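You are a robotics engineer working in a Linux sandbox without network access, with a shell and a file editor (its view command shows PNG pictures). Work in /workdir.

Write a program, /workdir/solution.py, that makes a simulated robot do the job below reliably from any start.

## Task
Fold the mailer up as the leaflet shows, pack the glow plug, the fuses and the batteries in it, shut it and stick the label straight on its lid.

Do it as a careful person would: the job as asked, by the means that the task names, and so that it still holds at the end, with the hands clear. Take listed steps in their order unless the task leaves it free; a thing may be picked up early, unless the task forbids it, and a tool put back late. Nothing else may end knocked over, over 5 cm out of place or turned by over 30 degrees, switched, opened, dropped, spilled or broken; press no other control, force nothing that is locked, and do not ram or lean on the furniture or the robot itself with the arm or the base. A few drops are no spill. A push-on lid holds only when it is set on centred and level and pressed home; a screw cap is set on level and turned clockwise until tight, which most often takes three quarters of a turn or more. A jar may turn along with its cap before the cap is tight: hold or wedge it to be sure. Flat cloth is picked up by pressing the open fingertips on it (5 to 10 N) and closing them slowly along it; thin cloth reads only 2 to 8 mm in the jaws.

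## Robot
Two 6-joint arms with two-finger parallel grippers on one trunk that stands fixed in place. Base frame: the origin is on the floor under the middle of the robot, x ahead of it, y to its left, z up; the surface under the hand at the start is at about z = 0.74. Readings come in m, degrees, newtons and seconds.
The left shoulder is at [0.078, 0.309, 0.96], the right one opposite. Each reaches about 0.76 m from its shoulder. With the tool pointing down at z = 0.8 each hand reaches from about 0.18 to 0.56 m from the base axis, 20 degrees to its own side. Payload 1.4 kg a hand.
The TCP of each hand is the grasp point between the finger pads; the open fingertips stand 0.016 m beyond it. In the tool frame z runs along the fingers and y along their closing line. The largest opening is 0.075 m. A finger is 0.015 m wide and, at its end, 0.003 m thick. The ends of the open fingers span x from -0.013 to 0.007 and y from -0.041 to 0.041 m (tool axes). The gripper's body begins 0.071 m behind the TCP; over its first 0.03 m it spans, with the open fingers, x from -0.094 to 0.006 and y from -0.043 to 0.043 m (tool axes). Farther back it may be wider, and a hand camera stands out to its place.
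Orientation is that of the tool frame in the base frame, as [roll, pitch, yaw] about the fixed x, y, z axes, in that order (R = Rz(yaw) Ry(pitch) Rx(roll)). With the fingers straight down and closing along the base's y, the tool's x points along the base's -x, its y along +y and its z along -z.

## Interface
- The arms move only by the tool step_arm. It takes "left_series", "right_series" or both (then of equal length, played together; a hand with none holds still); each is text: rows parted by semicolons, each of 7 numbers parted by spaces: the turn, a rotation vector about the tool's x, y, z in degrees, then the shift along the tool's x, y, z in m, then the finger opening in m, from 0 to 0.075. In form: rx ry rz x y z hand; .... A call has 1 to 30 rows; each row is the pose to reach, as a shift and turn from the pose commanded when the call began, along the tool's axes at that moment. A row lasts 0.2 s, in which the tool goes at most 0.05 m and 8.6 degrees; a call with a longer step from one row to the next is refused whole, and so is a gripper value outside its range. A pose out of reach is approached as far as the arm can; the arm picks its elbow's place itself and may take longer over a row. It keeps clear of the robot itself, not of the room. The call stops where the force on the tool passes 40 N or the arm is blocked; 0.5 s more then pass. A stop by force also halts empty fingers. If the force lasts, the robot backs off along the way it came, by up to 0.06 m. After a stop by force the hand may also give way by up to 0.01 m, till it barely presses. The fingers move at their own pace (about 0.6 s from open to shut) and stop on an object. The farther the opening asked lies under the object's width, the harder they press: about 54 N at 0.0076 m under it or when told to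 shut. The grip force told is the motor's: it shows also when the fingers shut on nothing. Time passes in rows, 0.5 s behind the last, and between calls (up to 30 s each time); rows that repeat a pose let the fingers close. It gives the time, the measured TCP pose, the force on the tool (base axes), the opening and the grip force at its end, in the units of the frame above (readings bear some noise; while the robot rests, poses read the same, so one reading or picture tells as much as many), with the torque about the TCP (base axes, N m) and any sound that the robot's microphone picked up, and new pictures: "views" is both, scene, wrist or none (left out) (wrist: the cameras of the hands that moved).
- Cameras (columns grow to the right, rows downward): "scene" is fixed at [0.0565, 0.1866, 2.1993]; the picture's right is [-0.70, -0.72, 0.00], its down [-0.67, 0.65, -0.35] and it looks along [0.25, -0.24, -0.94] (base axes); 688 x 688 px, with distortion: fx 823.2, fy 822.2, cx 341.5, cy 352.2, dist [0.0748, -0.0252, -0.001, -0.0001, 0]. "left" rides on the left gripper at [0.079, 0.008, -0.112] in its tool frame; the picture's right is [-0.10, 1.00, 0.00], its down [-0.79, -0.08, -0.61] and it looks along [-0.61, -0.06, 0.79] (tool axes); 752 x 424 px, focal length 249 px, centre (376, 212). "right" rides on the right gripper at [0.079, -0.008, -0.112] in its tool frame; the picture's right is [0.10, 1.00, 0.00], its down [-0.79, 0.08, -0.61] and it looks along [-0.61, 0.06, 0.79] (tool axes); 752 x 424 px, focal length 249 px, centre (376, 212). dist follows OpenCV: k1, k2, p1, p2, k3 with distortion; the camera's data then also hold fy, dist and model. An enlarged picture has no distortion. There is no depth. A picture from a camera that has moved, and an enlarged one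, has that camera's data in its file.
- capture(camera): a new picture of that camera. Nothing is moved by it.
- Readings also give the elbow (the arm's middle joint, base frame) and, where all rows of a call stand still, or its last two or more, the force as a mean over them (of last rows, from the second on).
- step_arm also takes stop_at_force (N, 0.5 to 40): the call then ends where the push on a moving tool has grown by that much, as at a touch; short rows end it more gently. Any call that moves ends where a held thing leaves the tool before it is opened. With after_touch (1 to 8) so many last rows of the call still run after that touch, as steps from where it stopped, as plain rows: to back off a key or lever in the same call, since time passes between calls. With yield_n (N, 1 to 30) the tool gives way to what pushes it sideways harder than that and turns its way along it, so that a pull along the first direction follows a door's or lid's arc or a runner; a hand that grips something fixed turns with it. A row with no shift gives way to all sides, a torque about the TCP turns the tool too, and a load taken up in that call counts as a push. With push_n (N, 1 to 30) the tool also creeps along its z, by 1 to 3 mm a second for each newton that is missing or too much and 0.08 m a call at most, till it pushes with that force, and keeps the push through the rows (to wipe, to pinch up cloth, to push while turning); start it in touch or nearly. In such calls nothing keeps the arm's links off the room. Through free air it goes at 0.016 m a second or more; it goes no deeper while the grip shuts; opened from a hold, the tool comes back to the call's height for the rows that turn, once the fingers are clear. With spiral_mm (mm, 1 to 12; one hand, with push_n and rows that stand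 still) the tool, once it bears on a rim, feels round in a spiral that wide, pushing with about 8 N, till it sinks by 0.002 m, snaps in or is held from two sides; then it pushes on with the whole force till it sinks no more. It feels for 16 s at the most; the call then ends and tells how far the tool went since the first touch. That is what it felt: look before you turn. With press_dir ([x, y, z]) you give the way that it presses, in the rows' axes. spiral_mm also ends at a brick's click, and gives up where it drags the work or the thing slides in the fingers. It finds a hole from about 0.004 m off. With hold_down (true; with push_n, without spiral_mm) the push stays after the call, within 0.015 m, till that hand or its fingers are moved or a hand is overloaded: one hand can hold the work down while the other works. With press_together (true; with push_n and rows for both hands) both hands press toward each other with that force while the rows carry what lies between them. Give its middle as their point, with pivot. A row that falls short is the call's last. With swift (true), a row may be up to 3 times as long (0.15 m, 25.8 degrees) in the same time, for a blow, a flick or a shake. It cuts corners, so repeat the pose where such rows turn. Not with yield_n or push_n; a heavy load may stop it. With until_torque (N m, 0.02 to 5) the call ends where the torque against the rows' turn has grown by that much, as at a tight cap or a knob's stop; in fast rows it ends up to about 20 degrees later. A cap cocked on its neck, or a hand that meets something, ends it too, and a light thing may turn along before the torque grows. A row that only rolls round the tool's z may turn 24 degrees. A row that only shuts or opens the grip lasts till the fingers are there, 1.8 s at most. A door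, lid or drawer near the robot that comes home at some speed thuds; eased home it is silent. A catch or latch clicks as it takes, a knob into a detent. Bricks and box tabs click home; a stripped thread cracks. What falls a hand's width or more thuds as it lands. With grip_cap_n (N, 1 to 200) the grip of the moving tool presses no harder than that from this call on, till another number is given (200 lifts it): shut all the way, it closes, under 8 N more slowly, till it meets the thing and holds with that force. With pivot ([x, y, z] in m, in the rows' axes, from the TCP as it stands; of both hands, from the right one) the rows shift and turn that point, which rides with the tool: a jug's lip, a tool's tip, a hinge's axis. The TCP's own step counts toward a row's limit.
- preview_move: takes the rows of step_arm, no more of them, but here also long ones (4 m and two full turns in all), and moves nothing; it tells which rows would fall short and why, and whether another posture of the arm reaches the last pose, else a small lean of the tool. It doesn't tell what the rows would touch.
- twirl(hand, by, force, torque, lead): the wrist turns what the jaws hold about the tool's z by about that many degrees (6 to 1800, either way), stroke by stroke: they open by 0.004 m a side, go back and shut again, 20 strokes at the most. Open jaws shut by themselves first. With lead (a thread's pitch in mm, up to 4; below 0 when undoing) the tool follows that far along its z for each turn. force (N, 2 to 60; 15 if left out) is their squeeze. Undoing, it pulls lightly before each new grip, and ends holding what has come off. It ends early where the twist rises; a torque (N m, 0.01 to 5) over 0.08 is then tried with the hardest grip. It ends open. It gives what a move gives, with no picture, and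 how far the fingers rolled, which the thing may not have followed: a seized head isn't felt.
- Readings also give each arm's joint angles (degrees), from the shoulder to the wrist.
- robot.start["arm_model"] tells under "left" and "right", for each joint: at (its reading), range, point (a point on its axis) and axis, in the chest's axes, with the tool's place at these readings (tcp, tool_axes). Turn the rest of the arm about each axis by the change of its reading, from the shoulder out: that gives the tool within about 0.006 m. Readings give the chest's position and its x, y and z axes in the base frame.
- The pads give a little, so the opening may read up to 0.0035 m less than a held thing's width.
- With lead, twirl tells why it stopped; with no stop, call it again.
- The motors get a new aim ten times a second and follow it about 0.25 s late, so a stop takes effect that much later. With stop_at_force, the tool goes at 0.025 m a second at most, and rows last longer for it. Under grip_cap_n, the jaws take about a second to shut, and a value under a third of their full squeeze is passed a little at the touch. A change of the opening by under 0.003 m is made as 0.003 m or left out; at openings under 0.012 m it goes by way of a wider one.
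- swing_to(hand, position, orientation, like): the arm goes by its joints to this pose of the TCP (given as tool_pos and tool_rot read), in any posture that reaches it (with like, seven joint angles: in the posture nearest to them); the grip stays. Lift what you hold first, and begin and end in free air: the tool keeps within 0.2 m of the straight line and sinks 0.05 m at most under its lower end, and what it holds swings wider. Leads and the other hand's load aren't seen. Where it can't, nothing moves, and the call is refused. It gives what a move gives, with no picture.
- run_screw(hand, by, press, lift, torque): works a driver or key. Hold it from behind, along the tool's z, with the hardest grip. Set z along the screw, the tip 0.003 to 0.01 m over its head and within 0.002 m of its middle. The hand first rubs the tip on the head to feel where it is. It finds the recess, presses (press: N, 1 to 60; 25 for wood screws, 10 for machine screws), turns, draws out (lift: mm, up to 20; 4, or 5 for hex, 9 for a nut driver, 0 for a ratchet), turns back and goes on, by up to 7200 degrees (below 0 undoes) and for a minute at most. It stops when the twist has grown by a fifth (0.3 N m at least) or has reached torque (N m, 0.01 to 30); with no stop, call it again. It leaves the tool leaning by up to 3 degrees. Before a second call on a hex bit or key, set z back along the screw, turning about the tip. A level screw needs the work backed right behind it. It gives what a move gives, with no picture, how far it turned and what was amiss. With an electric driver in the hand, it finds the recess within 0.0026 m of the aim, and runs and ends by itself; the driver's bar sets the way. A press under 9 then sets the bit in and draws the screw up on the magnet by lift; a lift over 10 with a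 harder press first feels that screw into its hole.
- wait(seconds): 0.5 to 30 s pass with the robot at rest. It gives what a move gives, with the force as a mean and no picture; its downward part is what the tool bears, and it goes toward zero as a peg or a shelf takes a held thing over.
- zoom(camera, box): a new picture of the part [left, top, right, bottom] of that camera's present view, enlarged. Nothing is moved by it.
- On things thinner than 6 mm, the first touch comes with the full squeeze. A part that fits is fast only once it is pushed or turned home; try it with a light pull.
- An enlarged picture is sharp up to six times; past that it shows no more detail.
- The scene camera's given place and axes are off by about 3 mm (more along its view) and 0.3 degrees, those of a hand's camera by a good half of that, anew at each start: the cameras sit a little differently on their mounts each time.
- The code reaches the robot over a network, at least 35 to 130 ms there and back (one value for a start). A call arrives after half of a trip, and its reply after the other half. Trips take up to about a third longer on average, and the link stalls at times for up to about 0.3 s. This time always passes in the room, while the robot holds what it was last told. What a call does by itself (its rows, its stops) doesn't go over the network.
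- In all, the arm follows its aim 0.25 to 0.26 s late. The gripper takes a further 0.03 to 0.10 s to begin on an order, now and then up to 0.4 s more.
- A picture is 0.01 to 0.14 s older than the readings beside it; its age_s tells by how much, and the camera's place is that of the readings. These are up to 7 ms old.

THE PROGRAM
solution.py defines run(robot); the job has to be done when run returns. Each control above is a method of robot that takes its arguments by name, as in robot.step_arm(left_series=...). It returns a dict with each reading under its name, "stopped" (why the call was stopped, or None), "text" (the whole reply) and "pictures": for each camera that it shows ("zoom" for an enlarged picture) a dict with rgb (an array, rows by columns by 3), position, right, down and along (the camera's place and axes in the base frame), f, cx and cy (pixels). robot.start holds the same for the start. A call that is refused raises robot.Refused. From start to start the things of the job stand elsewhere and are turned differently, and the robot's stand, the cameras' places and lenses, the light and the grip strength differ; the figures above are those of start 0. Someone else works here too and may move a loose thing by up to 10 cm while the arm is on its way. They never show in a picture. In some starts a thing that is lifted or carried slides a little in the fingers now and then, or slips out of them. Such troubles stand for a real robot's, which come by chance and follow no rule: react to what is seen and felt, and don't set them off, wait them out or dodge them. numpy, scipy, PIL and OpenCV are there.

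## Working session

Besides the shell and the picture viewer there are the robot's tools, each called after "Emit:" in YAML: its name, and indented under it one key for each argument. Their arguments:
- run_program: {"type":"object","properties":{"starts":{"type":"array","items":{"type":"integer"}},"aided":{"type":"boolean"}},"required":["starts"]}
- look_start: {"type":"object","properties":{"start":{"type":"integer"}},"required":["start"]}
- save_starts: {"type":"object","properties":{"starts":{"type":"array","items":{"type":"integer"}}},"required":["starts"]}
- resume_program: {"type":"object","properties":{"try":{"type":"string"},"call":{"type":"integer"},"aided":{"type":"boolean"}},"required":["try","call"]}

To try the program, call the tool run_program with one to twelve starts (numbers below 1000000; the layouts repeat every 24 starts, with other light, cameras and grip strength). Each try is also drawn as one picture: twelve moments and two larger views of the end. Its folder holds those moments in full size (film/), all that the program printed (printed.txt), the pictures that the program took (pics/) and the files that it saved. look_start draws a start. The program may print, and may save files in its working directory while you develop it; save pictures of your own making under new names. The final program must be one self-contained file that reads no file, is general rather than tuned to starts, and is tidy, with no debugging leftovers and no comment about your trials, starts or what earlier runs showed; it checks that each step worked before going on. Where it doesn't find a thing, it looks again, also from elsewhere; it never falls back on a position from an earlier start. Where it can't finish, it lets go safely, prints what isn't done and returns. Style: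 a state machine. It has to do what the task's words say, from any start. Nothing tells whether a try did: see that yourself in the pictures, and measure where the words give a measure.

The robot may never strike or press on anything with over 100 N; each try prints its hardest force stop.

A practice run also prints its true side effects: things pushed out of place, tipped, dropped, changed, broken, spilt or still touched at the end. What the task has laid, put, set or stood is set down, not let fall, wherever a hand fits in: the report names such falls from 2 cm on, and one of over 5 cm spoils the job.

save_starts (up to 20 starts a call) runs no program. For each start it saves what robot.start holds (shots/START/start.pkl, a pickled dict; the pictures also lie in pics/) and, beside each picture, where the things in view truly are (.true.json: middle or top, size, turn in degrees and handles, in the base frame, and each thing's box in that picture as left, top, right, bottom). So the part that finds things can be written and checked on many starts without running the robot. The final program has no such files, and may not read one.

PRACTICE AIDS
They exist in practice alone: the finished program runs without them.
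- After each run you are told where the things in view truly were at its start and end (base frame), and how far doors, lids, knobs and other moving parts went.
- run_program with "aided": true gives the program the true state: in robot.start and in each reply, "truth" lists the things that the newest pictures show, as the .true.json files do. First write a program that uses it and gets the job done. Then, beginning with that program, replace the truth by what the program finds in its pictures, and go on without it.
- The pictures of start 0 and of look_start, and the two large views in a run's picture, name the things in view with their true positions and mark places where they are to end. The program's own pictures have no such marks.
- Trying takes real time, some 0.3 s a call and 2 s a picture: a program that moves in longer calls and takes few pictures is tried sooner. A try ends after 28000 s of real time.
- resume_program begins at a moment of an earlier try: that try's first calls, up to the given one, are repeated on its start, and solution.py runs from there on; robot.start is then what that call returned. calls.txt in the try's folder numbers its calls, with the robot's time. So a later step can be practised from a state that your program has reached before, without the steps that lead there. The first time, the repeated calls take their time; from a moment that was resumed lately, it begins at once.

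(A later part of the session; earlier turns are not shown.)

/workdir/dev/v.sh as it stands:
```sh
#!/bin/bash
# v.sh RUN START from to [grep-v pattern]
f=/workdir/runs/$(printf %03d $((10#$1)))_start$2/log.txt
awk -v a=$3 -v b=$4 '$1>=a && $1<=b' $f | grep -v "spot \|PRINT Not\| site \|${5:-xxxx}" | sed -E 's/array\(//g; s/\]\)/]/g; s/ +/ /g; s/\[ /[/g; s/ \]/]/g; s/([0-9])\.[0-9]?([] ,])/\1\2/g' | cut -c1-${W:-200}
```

```bash
cd /workdir; W=230 dev/v.sh 78 73 484 606; sed -n 1,400p runs/078_start74/calls.txt | tail -14 | cut -c1-200
```

```text
484 see31 lr ok 872/68 d1,0,0
484 -- fold_ears | LF=88(88) @403,120,-90 @413,120,-90 t0 c352
484 move [402 119] -89 -> [420 200] -90.0
494 rest 1.6
495 see32 lr ok 500/41 d-1,1,-0
506 pinched r [12 -59 32] aim [18 -63 31] F [-0 1 0] w 2 | fr=76 ba=54 RF=81 RB=86 LF=88 LB=86 @416,121,-91 t0
508 hauling lag [8] r [-70 -34 35] aim [-67 -41 31] F [6 -3 1] w 2 | fr=74 ba=55 RF=81 RB=86 LF=88 LB=86 @441,202,-91 t1
509 hauling lag [4] r [-69 -37 34] aim [-65 -48 31] F [-6 3 1] w 2 | fr=75 ba=55 RF=81 RB=86 LF=88 LB=86 @438,201,-91 t0
513 rest 1.5
514 see33 lr ok 637/57 d4,2,-0
514 -- move_mailer | fr=73(73) @428,203,-91 @439,203,-91 t0 c374
521 rest 1.7
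522 see34 lr ok 843/91 d0,-1,-0 LB=84(86)
526 hold l [-34 -9 5] aim [-35 -2 6] F [-6 -2 20] | fr=73 ba=56 RF=81 LF=88 LB=86 @439,203,-91 t0
529 touch right outer [-4 1 2] F [9 -3 3]
532 stroke 23/17 off 16 push 2 out 0 r [141 16 81] aim [154 1 78] F [5 -2 2] w 44 | fr=73 ba=56 RF=81 RB=86 Rou=10 Rto=44 Rin=12 LF=88 LB=86 @440,203,-91 t0
536 rest 2.4
537 see35 lr ok 853/86 d2,-1,0 Rou=3(0) Rto=13(18)
537 -- roll_sides | Rto=13(18) LB=83(86) @430,201,-90 @440,202,-91 t0 c390
542 rest 2.6
543 see36 lr ok 897/103 d-0,-0,-0 fl=18() Rto=14(18)
547 hold l [-33 -8 6] aim [-35 -2 6] F [-5 -4 19] | fr=73 ba=56 RF=81 RB=86 Rto=18 LF=88 LB=86 @441,202,-91 t0
550 touch right outer [-1 3 3] F [4 -4 1]
553 stroke 73/70 off 5 push 1 out 0 r [96 5 104] aim [101 -0 102] F [4 -5 0] | fr=73 ba=56 RF=81 RB=86 Rou=68 Rto=37 Rin=8 LF=88 LB=86 @441,202,-91 t0
556 dwell r [98 2 102] aim [101 -0 102] F [4 -5 -0] | fr=73 ba=56 RF=81 RB=86 Rou=68 Rto=36 Rin=8 LF=88 LB=86 @441,202,-91 t0
561 rest 2.2
562 see37 lr ok 942/89 d1,0,-0 Rto=16(20)
562 -- roll_sides | fl=19 Rou=36(36) @430,201,-90 @442,202,-91 t0 c407
570 rest 1.3
571 see38 lr ok 664/68 d-1,1,0
576 clamped l [-80 1 52] aim [-77 0 52] F [-2 2 15] w 18 | fr=84 ba=87 LF=88 LB=84 @442,202,-90 t0
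577 see39 lr ok 516/62 d2,0,1 fr=85(84) fl=22()
583 rest 1.3
584 see40 lr ok 613/65 d-1,-0,0 fr=80(82) ba=74(72) fl=19()
590 clamped l [-78 1 53] aim [-76 -0 54] F [0 0 14] w 26 | fr=91 ba=85 LF=90 LB=87 @442,201,-90 t0
591 see41 lr ok 474/75 d2,1,-0 li=-4(-1)
597 touch right outer [-2 4 3] F [3 -2 1]
597 !card 0 row 9 r:right inner 20
602 curled r [88 8 42] aim [87 -0 46] F [3 -2 2] w 34 | RF=90 RB=90 Rou=90 Rto=96 Rin=56 LF=90 LB=87 @442,201,-90 t0
602 !card -1 row 2 r:right front ear 4
603 rolled r [79 11 26] aim [84 0 16] F [2 0 5] w 28 | RF=90 RB=90 Rou=90 Rto=95 Rin=64 LF=90 LB=87 @442,202,-90 t0
603 TROUBLE roll_sides the right hand cannot reach its place
603 -- roll_sides > recover | fr=89 ba=87 RF=81(90) Rou=36(90) Rto=17(95) Rin=2(64) @433,203,-90 @442,202,-90 t0 c429
605 TROUBLE recover the right hand cannot reach its place
605 -- recover > recover | RF=81(89) Rou=36(88) Rto=17(69) Rin=2(39) @433,203,-90 @441,201,-91 t2 c431
605 TROUBLE recover the right hand cannot reach its place
605 TROUBLE recover the right hand cannot reach its place
605 TROUBLE recover the right hand cannot reach its place
605 TROUBLE recover the right hand cannot reach its place
605 TROUBLE recover the right hand cannot reach its place
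605 TROUBLE recover the right hand cannot reach its place
605 TROUBLE recover the right hand cannot reach its place
605 TROUBLE recover the right hand cannot reach its place
605 PRINT Stopped: trouble in recover: the right hand cannot reach its place
605 PRINT The hands are not clear: the right hand cannot reach its place
12 19.4 s step_arm
13 20.2 s step_arm
14 21.3 s wait
15 21.4 s capture
16 21.6 s zoom
17 23.1 s step_arm
18 23.9 s step_arm
19 24.0 s zoom
20 25.6 s step_arm
21 26.4 s step_arm
22 26.5 s zoom
23 28.0 s step_arm
24 28.8 s step_arm
25 28.9 s zoom
```

```bash
cd /workdir; cat src/45_goods.py
```

```text
# ---------------------------------------------------------------- handling the cartons and the label

GENTLE = 12     # the grip on a carton
OVERVIEW = pose([0, -25, 95], attitude(180, (180, 12), (-90, 16)))
VIEWPOINTS = [(330, 330, 180), (450, 220, 170), (430, 430, 200), (330, 120, 160), (300, 440, 130)]


def peeling(style):
    """The poses, in the label's frame, from which a hand looks at it twice, in which it takes it, and that peel it off."""
    camera, lean, tilt = style
    G = pose([0, -29, 0], attitude(camera, (0, lean), (-90, tilt)))
    looks = [shifted(G, UP * up - G[:3, 2] * back) for back, up in ((60, 25), (35, 5))]
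    return looks + [shifted(G, v) for v in ([0, 0, 0], [0, 0, 15], [0, -8, 35], [0, -33, 60], [0, -53, 90])]


def laying(style):
    """The poses that lay the label on the lid, far end first."""
    return [pose([10, 44 - 71 * cos(slope), LID + 1 + 71 * sin(slope)], attitude(style[0], (0, style[1]), (-90, tilt)))
            for slope, tilt in ((49, 45), (35, 48), (20, 50), (4, 52))]


def on_label(x, y):
    return standing(attitude(180, (180, 50)), x, y, LID)


BESIDE_LABEL = standing(leaning(25, 30, 1), 70, 0, LID)


class Packer(Worker):
    """Handles the cartons, with the left hand, and the label, with the right one. Their poses are in the base frame."""

    def __init__(self, robot):
        super().__init__(robot)
        self.load = None        # the carton in the left hand, and the pose in which it was taken

    def spot(self, thing, picture):
        """Notes where a picture just taken shows a thing, and tells whether it does."""
        C = self.mailer.camera(picture)
        T = thing.sight(picture, C)
        LOG('  spot', thing.name, picture.camera, None if T is None else (T[:3, 3], round(bearing(T[:3, 0]))))
        if T is None or not (180 < T[0, 3] < 850 and abs(T[1, 3]) < 680) or picture.camera != 'scene' and gap(C, T)[0] > 600:
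            return False
        thing.T = T @ flat_pose(0, 0, 180) if thing is not self.label and thing.T is not None and T[:3, 0] @ thing.T[:3, 0] < 0 else T
        return True

    def find(self, *things):
        """Seeks things from one viewpoint after another."""
        missing = list(things)
        for viewpoint in [None] + VIEWPOINTS:
            arms = [arm for arm in self.hand.values() if any((thing is self.label) == (arm is self.right) for thing in missing)]
            for arm in arms if viewpoint else []:
                x, y, camera = viewpoint
                self.go((arm, pose([x, y * arm.side, 230], attitude(camera * arm.side, (180, 30)))), height=120)
            for camera in ['scene'] + [arm.name for arm in arms]:
                picture = self.rig.picture(camera)
                missing = [thing for thing in missing if not self.spot(thing, picture)]
                if not missing:
                    return
        raise Trouble('the %s cannot be found' % missing[0].name)

    def close_in(self, arm, thing, T, opening, height=100):
        """Takes a hand to a pose near a thing and looks at it from there. Tells whether it lies where it was thought to."""
        before = thing.T
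        self.go((arm, T), height=height)
        self.rig.play(Path(arm).grip(opening).dwell(3 if opening else 1))
        if not self.spot(thing, self.rig.picture(arm.name)):
            self.rig.play(self.up(arm, height))
            self.find(thing)
            return False
        return gap(before, thing.T)[0] < 35 and gap(before, thing.T)[1] < 15

    def dragging(self, carton, way):
        """The poses in which shut fingers can drag a carton along a way, or None."""
        arm = self.left
        home = bearing(arm.points[0] - way[0][:3, 3])
        for lean in (15, 0, 30, 42, 54):
            for camera in (0, 50, -50, 95, -95):
                R = attitude(home + camera, (home, lean))
                poses = [standing(R, *T[:2, 3], carton.size[2]) for T in way]
                keys = [raised(poses[0], 80), *poses[::3], poses[-1], raised(poses[-1], 80)]
                if (all(arm.posture(T) is not None and shelf_distance(arm.body(T)) > 30 for T in keys)
                        and self.clearance(arm, keys, UPPER_POINTS, carton) > 14):
                    return poses
        return None

    def drag(self, carton, poses):
        """Slides a carton over the table with a fingertip that passes these poses."""
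        arm, before = self.left, carton.T
        if not self.close_in(arm, carton, raised(poses[0], 75), 0):
            return
        poses = [shifted(T, (carton.T - before)[:3, 3] * [1, 1, 0]) for T in poses]
        self.land((arm, poses))
        start = arm.true_pose()
        self.haul((arm, poses), down=DRAG)
        carton.T = shifted(carton.T, (arm.true_pose() - start)[:3, 3] * [1, 1, 0])
        LOG('dragged', carton.T[:3, 3], arm.true_pose()[2, 3])
        self.lift_off(arm)
        if not self.spot(carton, self.rig.picture(arm.name)):
            self.find(carton)

    def carton_grasp(self, carton, T):
        """The best grasp, in its own frame, on a carton that has this pose; or None if there is none."""
        arm, found = self.left, []
        fingers = np.vstack([finger_points(carton.size[1] + 22)[::3], HAND_POINTS])
        for lean in carton.leans:
            for camera in (0, 180):
                G = standing(attitude(camera, (camera, lean)), 0, 0, 4 - carton.height)
                poses = [shifted(T @ G, UP * z) for z in (0, 40, 90)]
                if all(arm.posture(step) is not None for step in poses):
                    found.append((min(self.clearance(arm, poses, fingers, carton), 14), -len(found), G))
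        return max(found)[2] if found and max(found)[0] > 6 else None

    def pick(self, carton, G):
        arm, width = self.left, carton.size[1]
        if not self.close_in(arm, carton, shifted(carton.T @ G, UP * 70), width + 24):
            return
        T = carton.T @ G
        for z in (22, 0):
            self.rig.play(Path(arm).to(shifted(T, UP * z), rows=3))
            self.rig.settle(arm, shifted(T, UP * z), 2)
        self.rig.play(Path(arm).grip(0).dwell(6), grip_cap_n=GENTLE)
        LOG('gripped', carton.name, arm.width, apply(inv(carton.T), arm.true_pose()[:3, 3]))
        if abs(arm.width - width + 1) > 5:
            raise Trouble('the %s was missed' % carton.name)
        arm.shape = np.vstack([HAND_POINTS, apply(inv(G), carton.corners)])
        self.load, carton.T = (carton, T), None

    def unload(self, T):
        """Lowers the carton in the hand the last of the way to a pose, and opens the fingers."""
        arm, (carton, _) = self.left, self.load
        self.rig.play(Path(arm).to(T, step=8).by(NO_FORCE, force=-UP * 1.5).dwell(), loaded=True)
        REP('set', arm)
        self.rig.play(Path(arm).to(arm.true_pose()).grip(carton.size[1] + 7).dwell(2))
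        self.load, arm.shape = None, HAND_POINTS

    def set_in(self):
        """Sets the carton in the hand down at its place in the mailer."""
        arm, (carton, _) = self.left, self.load
        upper = np.vstack([finger_points(carton.size[1] + 6)[400:], UPPER_POINTS])

        def over(T, z):
            return shifted(T, [0, -max(0, z - 26) / 3, z])

        berths = [shifted(T, UP * (CARD + 1 - (arm.shape @ T[2, :3]).min())) for T in carton.berths()]
        T = max(berths, key=lambda T: min(7, self.clearance(arm, [self.at(over(T, z)) for z in range(0, 81, 10)], upper)))
        self.approach(90, (arm, over(T, 80)), loaded=True)
        for z in (62, 26):
            self.rig.play(Path(arm).to(self.at(over(T, z)), step=12), loaded=True)
            self.rig.settle(arm, self.at(over(T, z)), 2.5, 2)
        self.unload(self.at(T))
        self.rig.play(Path(arm).to(self.at(over(T, 26)), step=13).to(self.at(over(T, 85))))

    def inspect(self):
        """Looks into the mailer, notes which cartons are in it, and tells the pose of the front one if it shows well."""
        self.approach(0, (self.left, OVERVIEW))
        picture = self.rig.picture('left')
        C = inv(self.mailer.M) @ self.mailer.camera(picture)
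        for carton in self.cartons:
            carton.packed = carton.shows_inside(picture, C)
        T = self.cartons[0].sight(picture, pose(-UP * CARD) @ C)
        LOG('inside', [carton.packed for carton in self.cartons], None if T is None else (T[:3, 3], bearing(T[:3, 0])))
        return T

    def nudge(self, T):
        """Pushes the carton that has this pose in the mailer towards the front wall."""
        arm, x, y = self.left, np.clip(T[0, 3], -15, 15), min(T[1, 3] + 21, 22)
        behind = standing(attitude(180, (180, 12), (-90, np.interp(y, [0, 18], [20, 28]))), x, y, CARD + 4)
        pushed = standing(attitude(180, (180, 12), (-90, 13)), x, -15, CARD + 4)
        self.rig.play(Path(arm).to(self.at(shifted(behind, [0, -14, 70]))).to(self.at(shifted(behind, UP * 28)), step=14))
        self.rig.settle(arm, self.at(shifted(behind, UP * 28)), 2)
        self.rig.play(Path(arm).to(self.at(behind), step=8).dwell().to(self.at(pushed), step=6))
        self.rig.settle(arm, self.at(pushed), 3, 2)
        REP('pushed', arm)
        self.rig.play(Path(arm).by(self.way([0, 7, 0])).by(UP * 25).to(self.at(OVERVIEW)))

    def peel(self, style):
        """Takes the label by its free end and peels it off the feeder. Tells whether it is in the fingers."""
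        arm, label, poses = self.right, self.label, peeling(style)
        if not self.close_in(arm, label, label.T @ poses[0], 44, 150):
            return False
        self.rig.play(Path(arm).to(label.T @ poses[1], rows=3))
        self.spot(label, self.rig.picture(arm.name))
        G = label.T @ poses[2]
        astride = shifted(G, -5 * G[:3, 1] * np.sign(G[2, 1]))
        self.rig.play(Path(arm).to(astride, step=12))
        self.rig.settle(arm, astride, 2)
        self.rig.play(Path(arm).to(G).grip(0).dwell(3), grip_cap_n=200)
        path = Path(arm)
        for T in poses[3:]:
            path.to(label.T @ T, step=8)
        self.rig.play(path)
        LOG('peeled', arm.width)
        picture = self.rig.picture(arm.name)
        return label.sight(picture, self.mailer.camera(picture)) is None

    def lay(self, style):
        """Lays the label in the fingers on the lid, and lets it go while the other hand holds it down."""
        arm, holder, poses = self.right, self.left, laying(style)
        self.rig.play(self.up(arm, 160))
        self.approach(0, (arm, shifted(poses[0], UP * 45)), (holder, shifted(on_label(-100, 45), UP * 60)))
        self.rig.play(Path(arm).to(self.at(shifted(poses[0], UP * 8)), rows=3))
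        self.rig.settle(arm, self.at(shifted(poses[0], UP * 8)))
        for T in poses:
            self.rig.play(Path(arm).to(self.at(T), step=6))
        REP('laid', arm)
        self.rig.play(Path(holder).to(self.at(shifted(on_label(8, 34), UP * 25))))
        self.hold(holder, on_label(8, 34), 6)
        across = arm.true_pose()[:3, 1]
        path = Path(arm).grip(16).by(8 * across * np.sign(across[2]), rows=2).dwell(2)
        self.rig.play(path.by(self.way([0, -30, 0]), step=6).by(self.way([30, -20, 40])))

    def smooth(self):
        """Strokes the label down from end to end, while the other hand holds the mailer."""
        arm, holder = self.left, self.right
        self.rig.play(self.up(arm, 85))
        self.approach(85, (arm, on_label(10, 38)), (holder, BESIDE_LABEL))
        self.hold(holder, BESIDE_LABEL, 16)
        self.hold(arm, on_label(10, 40), 7)
        self.rig.play(Path(arm).to(self.at(on_label(10, -38)), self.way([0, -6, -6]), step=10))
        REP('wiped', arm)
        self.withdraw(120, arm, holder)

    def label_on_lid(self):
        """The label's pose in the mailer's frame as the cameras show it on the lid, or None."""
        for camera in HANDS + ('scene',):
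            picture = self.rig.picture(camera)
            T = Label(LID, on_feeder=False).sight(picture, inv(self.mailer.M) @ self.mailer.camera(picture))
            LOG('  on lid', camera, None if T is None else (T[:3, 3], bearing(T[:3, 0])))
            if T is not None and np.linalg.norm(T[:2, 3]) < 90:
                return T
        return None
```

```bash
cd /workdir; W=260 dev/v.sh 78 72 87 146 "rest "
```

```text
 87 -- move_carton | @484,-135,-124 @489,-136,-125 t0 c58
 87 move [483 -134] -123 -> [405 60] 0.0
 92 tracks ('right', [0, 0], [483, -134], [371, 122], 14, -159, 22)
 97 see4 lr ok 522/29 d2,4,-0
105 landed ([-0, -0, 5], [-0, 0, 17])
111 hauling lag [14] r [-158 -223 16] aim [-152 -235 5] F [7 4 11] | @414,76,-129 t0
113 hauling lag [10] r [-162 -238 17] aim [-145 -247 5] F [-2 4 14] | @407,86,-129 t0
114 hauled [397 83 -123] @405,87,-129 t0
114 !hands 3 row 4/6
115 TEXT right hand OOR: row 2 (row 2: the arm would meet the other arm; short by 0.021 m and 3 degrees) rows 6 in 1.1
116 TEXT right hand OOR: row 1 (row 1: the arm would meet the other arm; short by 0.025 m and 4 degrees) rows 4 in 0.8
116 TROUBLE move_mailer a hand cannot follow its way
116 -- move_mailer > recover | @398,84,-124 @405,87,-129 t0 c76
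116 !hands 2 row 0/5
117 TEXT right hand OOR: row 1 (row 1: the arm would meet the other arm; short by 0.029 m and 4 degrees) rows 6 in 1.0
117 TROUBLE recover a hand cannot follow its way
117 -- recover > recover | @398,84,-124 @405,87,-129 t0 c78
117 !hands 3 row 3/4
119 TEXT right hand OOR: row 4 (row 4: the arm would meet the other arm; short by 0.013 m and 0 degrees) rows 4 in 1.7
119 !hands 2 row 1/3
120 TEXT right hand OOR: row 2 (row 2: the arm would meet the other arm; short by 0.03 m and 2 degrees) rows 3 in 1.1
120 TROUBLE recover a hand cannot follow its way
120 -- recover > recover | @398,84,-124 @397,89,-128 t0 c81
120 !hands 1 row 4/6
122 !hands 0 row 2/3
123 TEXT right hand OOR: row 2 (row 2: the arm would meet the other arm; short by 0.019 m and 1 degrees) rows 3 in 1.1
123 TROUBLE recover a hand cannot follow its way
123 -- recover > recover | @398,84,-124 @397,92,-128 t0 c84
123 !hands 2 row 5/6
125 STOPPED stopped in row 6 (right hand): the force on the tool passed its limit at 41 N (the readings are from after the stop); the commanded pose is now the measured one
125 TEXT the right forearm leant on something, up to 5 N
125 TROUBLE recover stopped in row 6 (right hand): the force on the tool passed its limit at 41 N (the readings are from after the stop); the commanded pose is now the measured one
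125 -- recover > recover | @398,84,-124 @404,103,-129 t0 c86
125 !hands 2 row 2/4
126 TEXT right hand OOR: row 1 (row 1: the arm would meet the other arm; short by 0.004 m and 0 degrees) rows 4 in 1.0
127 TEXT right hand OOR: row 2 (row 2: the arm would meet the other arm; short by 0.029 m and 0 degrees) rows 3 in 1.1
127 TROUBLE recover a hand cannot follow its way
127 -- recover > recover | @398,84,-124 @404,103,-129 t0 c89
127 !hands 1 row 2/4
129 TEXT right hand OOR: row 4 (row 4: the arm would meet the other arm; short by 0.03 m and 0 degrees) rows 4 in 1.6
129 !hands 2 row 2/3
130 TEXT right hand OOR: row 2 (row 2: the arm would meet the other arm; short by 0.031 m and 2 degrees) rows 3 in 1.1
130 TROUBLE recover a hand cannot follow its way
130 -- recover > recover | @398,84,-124 @408,108,-129 t0 c92
130 !hands 2 row 0/6
132 !hands 2 row 0/3
133 TEXT right hand OOR: row 3 (row 3: the arm would meet the other arm; short by 0.019 m and 0 degrees) rows 3 in 1.3
133 !hands 1 row 0/4
134 !hands 3 row 0/1
135 !hands 3 row 0/12
139 RESYNC right 119 [18 -1 -90]
142 see5 lr ok 632/50 d8,23,-1
142 -- recover | @406,107,-124 @417,101,-126 t0 c104
142 move [406 106] -124 -> [405 60] 0.0
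142 tracks ('left', [-188, 0], [511, 262], [357, 258], 9, 175, 22) ('right', [112, 84], [412, -33], [507, -14], 9, -143, 22)
```

```bash
cd /workdir; cat dev/over.py | head -150
```

```text
# ======== DEV OVERLAY
import os, io, time, pickle, base64, zlib, traceback
np.set_printoptions(precision=1, suppress=True, linewidth=200)
DEV = type('D', (), {})()
DEV.log = None; DEV.n = 0; DEV.t = 0; DEV.truth = {}; DEV.live = {}; DEV.k = 0; DEV.worker = None; DEV.trace = 0; DEV.pics = True; DEV.more = 0; DEV.keys = set(); DEV.keyed = 0
def LOG(*a):
    if DEV.log is None: DEV.log = open('log.txt', 'w')
    __import__('builtins').print('%5.1f' % DEV.t, *[('%.1f' % x if isinstance(x, (float, np.floating)) else x) for x in a], file=DEV.log, flush=True)
def start_number():
    import re
    return int(re.findall(r'start(\d+)', os.getcwd())[-1])
def variant(): return start_number() // 24
def short(n): return ''.join(w[0].upper() if w in ('left', 'right') else w[:2] for w in n.split()).replace('frea', 'F').replace('baea', 'B')
TN = {'front': 'front wall', 'back': 'back wall', 'lid': 'lid', 'flap': 'tuck flap'}
for _s in ('left ', 'right '):
    TN.update({_s + 'front ear': _s + 'front ear', _s + 'back ear': _s + 'back ear', _s + 'outer': _s + 'outer wall', _s + 'top': _s + 'wall top', _s + 'inner': _s + 'inner wall', _s + 'wing': _s + 'lid wing'})
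def true_angles(): return {n: DEV.live['mailer ' + TN[n]]['now'] for n in PANELS[1:] if 'mailer ' + TN[n] in DEV.live}
def fmt(a, lim=1.9): return ' '.join('%s=%.0f' % (short(n), v) for n, v in a.items() if abs(v) > lim)
def true_place():
    m = DEV.live.get('mailer')
    return '' if m is None else '@%.0f,%.0f,%.0f t%.0f' % (m['centre'][0] * 1000, m['centre'][1] * 1000, m['yaw'], m['tilt'])
class Proxy:
    def __init__(s, r): s.r = r; s.start = r.start; s.Refused = r.Refused; s.note(r.start)
    def note(s, x):
        DEV.t = x.get('t', DEV.t)
        if x.get('truth') is not None:
            DEV.live = {t['name']: t for t in x['truth']}; DEV.truth.update(DEV.live)
    def __getattr__(s, n):
        def f(**k):
            t0 = DEV.t; x = getattr(s.r, n)(**k); DEV.n += 1; s.note(x)
            if x.get('stopped'): LOG('STOPPED', x['stopped'])
            new = set(x) - DEV.keys; DEV.keys |= new
            DEV.keyed = 1
            for line in x.get('text', '').split('\n') if n in ('step_arm', 'swing_to') else ():
                if line.strip() and not line.startswith(('t:', 'left_', 'right_', 'chest', 'stopped')) and 'joints allow' not in line and 'stops so far' not in line  and (getattr(DEV, 'alltext', 0) or not re.match(r'(played|ran|all) ', line)): LOG('TEXT', line.replace('out of reach, approached as far as the arm can', 'OOR')[:200], *(['rows', max(len(str(v).split(';')) for v in k.values()), 'in', DEV.t - t0] if 'reach' in line else []))
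            if new and DEV.n > 1 and getattr(DEV, 'alltext', 0): LOG('KEYS', {k: x[k] for k in new if k not in ('text', 'pictures', 'truth') and not k.startswith(('left_', 'right_'))})
            return x
        return f
def hull(opening):
    P = [finger_points(opening)[::7]]; w = 46 + opening * .32
    P.append([(x, y, z) for x in np.linspace(-95, 5, 9) for y in np.linspace(-w, w, 8) for z in (-87, -106)])
    P.append([(-45 + 30 * cos(a), 30 * sin(a), z) for a in range(0, 360, 30) for z in range(-110, -240, -15)])
    P.append([(x, y, z) for x in range(0, 101, 14) for y in (-22, 0, 22) for z in (-124, -150)])
    return np.vstack(P)
def card_gap(X, angles):
    best = (999, '')
    for n, F in panel_frames(angles).items():
        Y = apply(inv(F), X); d = np.hypot(np.maximum(outside(OUTLINE[n], Y), 0), Y[:, 2]).min() - HALF
        best = min(best, (d, n))
    return best
def REP(tag, *arms):
    w = DEV.worker; o = []
    for a in arms:
        o += [a.name[0], w.where(a)[:3, 3], 'aim', (inv(w.mailer.M) @ a.forward(a.aim))[:3, 3], 'F', w.mailer.M[:3, :3].T @ a.felt] + (['w', a.width] if a.width > 1 else [])
    LOG(tag, *o, '|', fmt(true_angles()), true_place())
def TRUE(arm):
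    w = DEV.worker; k = w.mailer; p = w.rig.picture(arm.name); A = {**k.angles, **true_angles()}
    C = inv(k.M) @ k.camera(p); mount = inv(arm.forward(arm.angles)) @ p.pose @ pose(k.x[k.MOUNTS[arm.name]])
    g = EdgeFit([View(p, C)], np.diag([8, 8, 8, 3, 3, 3]) ** 2, A, {}, np.zeros(6), [30, 20, 12, 8, 5, 3, 3])
    LOG('      true', (g.views[0].nudged(g.x) @ inv(mount))[:3, 3], g.x[3:6], g.matched, g.missed, fmt(true_angles()))
def TC(*names):
    m = DEV.live.get('mailer') or DEV.truth['mailer']; M = flat_pose(m['centre'][0] * 1000, m['centre'][1] * 1000, m['yaw'])
    for n in names:
        t = DEV.live.get(n); c = None if t is None else np.array(t['centre']) * 1000 - UP * 740
        LOG('  truly', n, *([] if t is None else [c, 'in mailer', apply(inv(M), c), wrap(t['yaw'] - m['yaw']), 'tilt', t['tilt']]))
def SNAP(r=170, p=None):
    w = DEV.worker
    if not DEV.pics: return
    pic = DEV.scene; p = w.mailer.M[:3, 3] + UP * 40 if p is None else p
    u = pic.pixels(p, pic.pose); r = r * pic.focal[0] / np.linalg.norm(p - pic.pose[:3, 3])
    w.rig.robot.zoom(camera='scene', box=[int(max(0, u[0] - r)), int(max(0, u[1] - r)), int(min(688, u[0] + r)), int(min(688, u[1] + r))])
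_observe = Tracker.observe
def observe(self, *pictures):
    if not getattr(DEV, 'dry', 0):
        os.makedirs('obs', exist_ok=True); b = io.BytesIO()
        Pk(b).dump((self, [({k: getattr(p, k) for k in ('camera', 'focal', 'centre', 'distortion', 'pose')}, cv2.imencode('.png', p.rgb)[1]) for p in pictures], DEV.live))
        open('obs/%03d.pkl' % (DEV.k + 1), 'wb').write(b.getvalue())
    before = self.x[24:27].copy(); A = dict(self.angles); t0 = time.time(); ok = _observe(self, *pictures); f = self.last_fit; DEV.k += 1
    for p in pictures:
        if p.camera == 'scene': DEV.scene = Picture.__new__(Picture); DEV.scene.__dict__ = {k: getattr(p, k) for k in ('pose', 'focal', 'centre', 'distortion')}
    T = true_angles(); d = self.x[24:27] - before
    LOG('  see%d' % DEV.k, ''.join(p.camera[0] for p in pictures), 'ok' if ok else 'FAIL', '%d/%d' % (f.matched, f.missed), 'd%.0f,%.0f,%.0f' % tuple(d), *([f.x[:f.n], time.time() - t0] if DEV.more else []),
        *['%s=%.0f(%s)' % (short(n), f.angles[n], '%.0f' % T[n] if n in T else '') for n in A if abs(f.angles[n] - A[n]) > 2 or abs(f.angles[n] - T.get(n, f.angles[n])) > 3])
    os.makedirs('fit', exist_ok=True); cv2.imwrite('fit/%03d.jpg' % DEV.k, drawfit(pictures, f))
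    return ok
def drawfit(pictures, f):
    I = [p.rgb[..., ::-1].copy() for p in pictures]
    for u, g, s, h, n in zip(*f.marks): cv2.circle(I[n], tuple(np.round(u).astype(int).tolist()), 1, ((0, 255, 0) if s else (255, 200, 0)) if g else ((128, 128, 128) if h else (0, 0, 255) if s else (255, 0, 255)), -1)
    return np.hstack([cv2.resize(i, (i.shape[1] * I[0].shape[0] // i.shape[0], I[0].shape[0])) for i in I])
Tracker.observe = observe
_play = Rig.play
def play(self, *paths, **options):
    from scipy.spatial import cKDTree
    w = DEV.worker; n = max(len(p.rows) for p in paths); worst = [(999, 0), (999, 0, ''), (999, 0)]
    for p in paths: p.dwell(n - len(p.rows))
    for i in range(n):
        H = {a.name: apply(a.forward(a.aim), hull(a.opening)) for a in self.arms.values()}
        for p in paths:
            H[p.arm.name] = X = p.arm.body(p.arm.forward(p.rows[i][0]), hull(p.rows[i][2]))
            body = X[np.r_[hull(p.rows[i][2])[:, 2] < -45, [True] * len(WRIST_POINTS)]]; d, name = card_gap(apply(inv(w.mailer.M), body), w.mailer.angles)
            worst[1] = min(worst[1], (d, i, p.arm.name[0] + ':' + name), (body[:, 2].min(), i, 'table'))
            worst[2] = min(worst[2], (shelf_distance(X), i))
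        H = {a.name: a.body(a.command, hull(a.opening)) for a in self.arms.values()}
        for p in paths:
            q, f = p.rows[i][:2]; H[p.arm.name] = p.arm.body(p.arm.forward(q - p.arm.offset + (SERVO_GIVE + GEAR_GIVE) * p.arm.torques(q, f)), hull(p.rows[i][2]))
        worst[0] = min(worst[0], (cKDTree(H['left']).query(H['right'])[0].min(), i))
    if worst[0][0] < 24: LOG('   !hands %.0f row %d/%d' % (*worst[0], n))
    if worst[1][0] < 1 and __import__('sys')._getframe(1).f_code.co_name not in ('haul', 'squeeze', 'draw_down'): LOG('   !card %.0f row %d %s' % worst[1], n)
    if worst[2][0] < 10: LOG('   !shelf %.0f row %d' % worst[2])
    if not DEV.trace: return _play(self, *paths, **options)
    first, step = DEV.trace; DEV.trace = 0; first = first % n
    cuts = sorted({0, n, *range(first, n, step)})
    for a, b in zip(cuts, cuts[1:]):
        part = []
        for p in paths:
            q = Path(p.arm); q.rows = p.rows[a:b]; part.append(q)
        _play(self, *part, **options); REP('    r%d' % b, *[p.arm for p in paths])
        if getattr(DEV, 'cam', 0): TRUE(self.arms[DEV.cam])
Rig.play = play
class Pk(pickle.Pickler):
    def persistent_id(s, o):
        if isinstance(o, type) and globals().get(o.__name__) is o and o.__name__ != 'Rotation': return ('c', o.__name__)
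        if isinstance(o, Proxy): return ('robot',)
        if type(o).__name__ == 'EdgeFit': return ('none',)
class Un(pickle.Unpickler):
    def persistent_load(s, p): return globals()[p[1]] if p[0] == 'c' else DEV.robot if p[0] == 'robot' else None
def SAVE(name):
    b = io.BytesIO(); Pk(b).dump((name, DEV.worker, DEV.n, DEV.k, DEV.scene.__dict__, DEV.truth))
    open('state_%d_%d_%s.pkl' % (start_number(), round(DEV.t * 10), name), 'wb').write(b.getvalue())
STATES = {}
def begin(robot, make):
    """returns (worker, name of the saved state or None)"""
    DEV.robot = Proxy(robot)
    if DEV.t > 0.5:
        key = min((k for k in STATES if k[0] == start_number()), key=lambda k: abs(k[1] - DEV.t * 10))
        name, DEV.worker, DEV.n, DEV.k, sc, tr = Un(io.BytesIO(zlib.decompress(base64.b64decode(STATES[key])))).load()
        DEV.scene = Picture.__new__(Picture); DEV.scene.__dict__ = sc; DEV.truth = {**tr, **DEV.truth}; LOG('resumed', key, name)
        for k, v in make(DEV.robot).__dict__.items() if 'arm_model' in robot.start else (): DEV.worker.__dict__.setdefault(k, v)
        DEV.worker.rig.__dict__.setdefault('clicks', 0); DEV.worker.rig.resting = True; w = DEV.worker
        if not hasattr(w, 'things'): w.cartons, w.label = goods(), Label(); w.things = w.cartons + [w.label]
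        for a in w.rig.arms.values(): a.__dict__.setdefault('shape', HAND_POINTS)
        return DEV.worker, name
    DEV.worker = make(DEV.robot)
    return DEV.worker, None
def print(*a): LOG('PRINT', *a)
def run(robot):
    try: experiment(robot)
    except Exception: LOG('TRACE', [(f.name, f.lineno) for f in traceback.extract_tb(__import__('sys').exc_info()[2])], traceback.format_exc().strip().split('\n')[-1])
```

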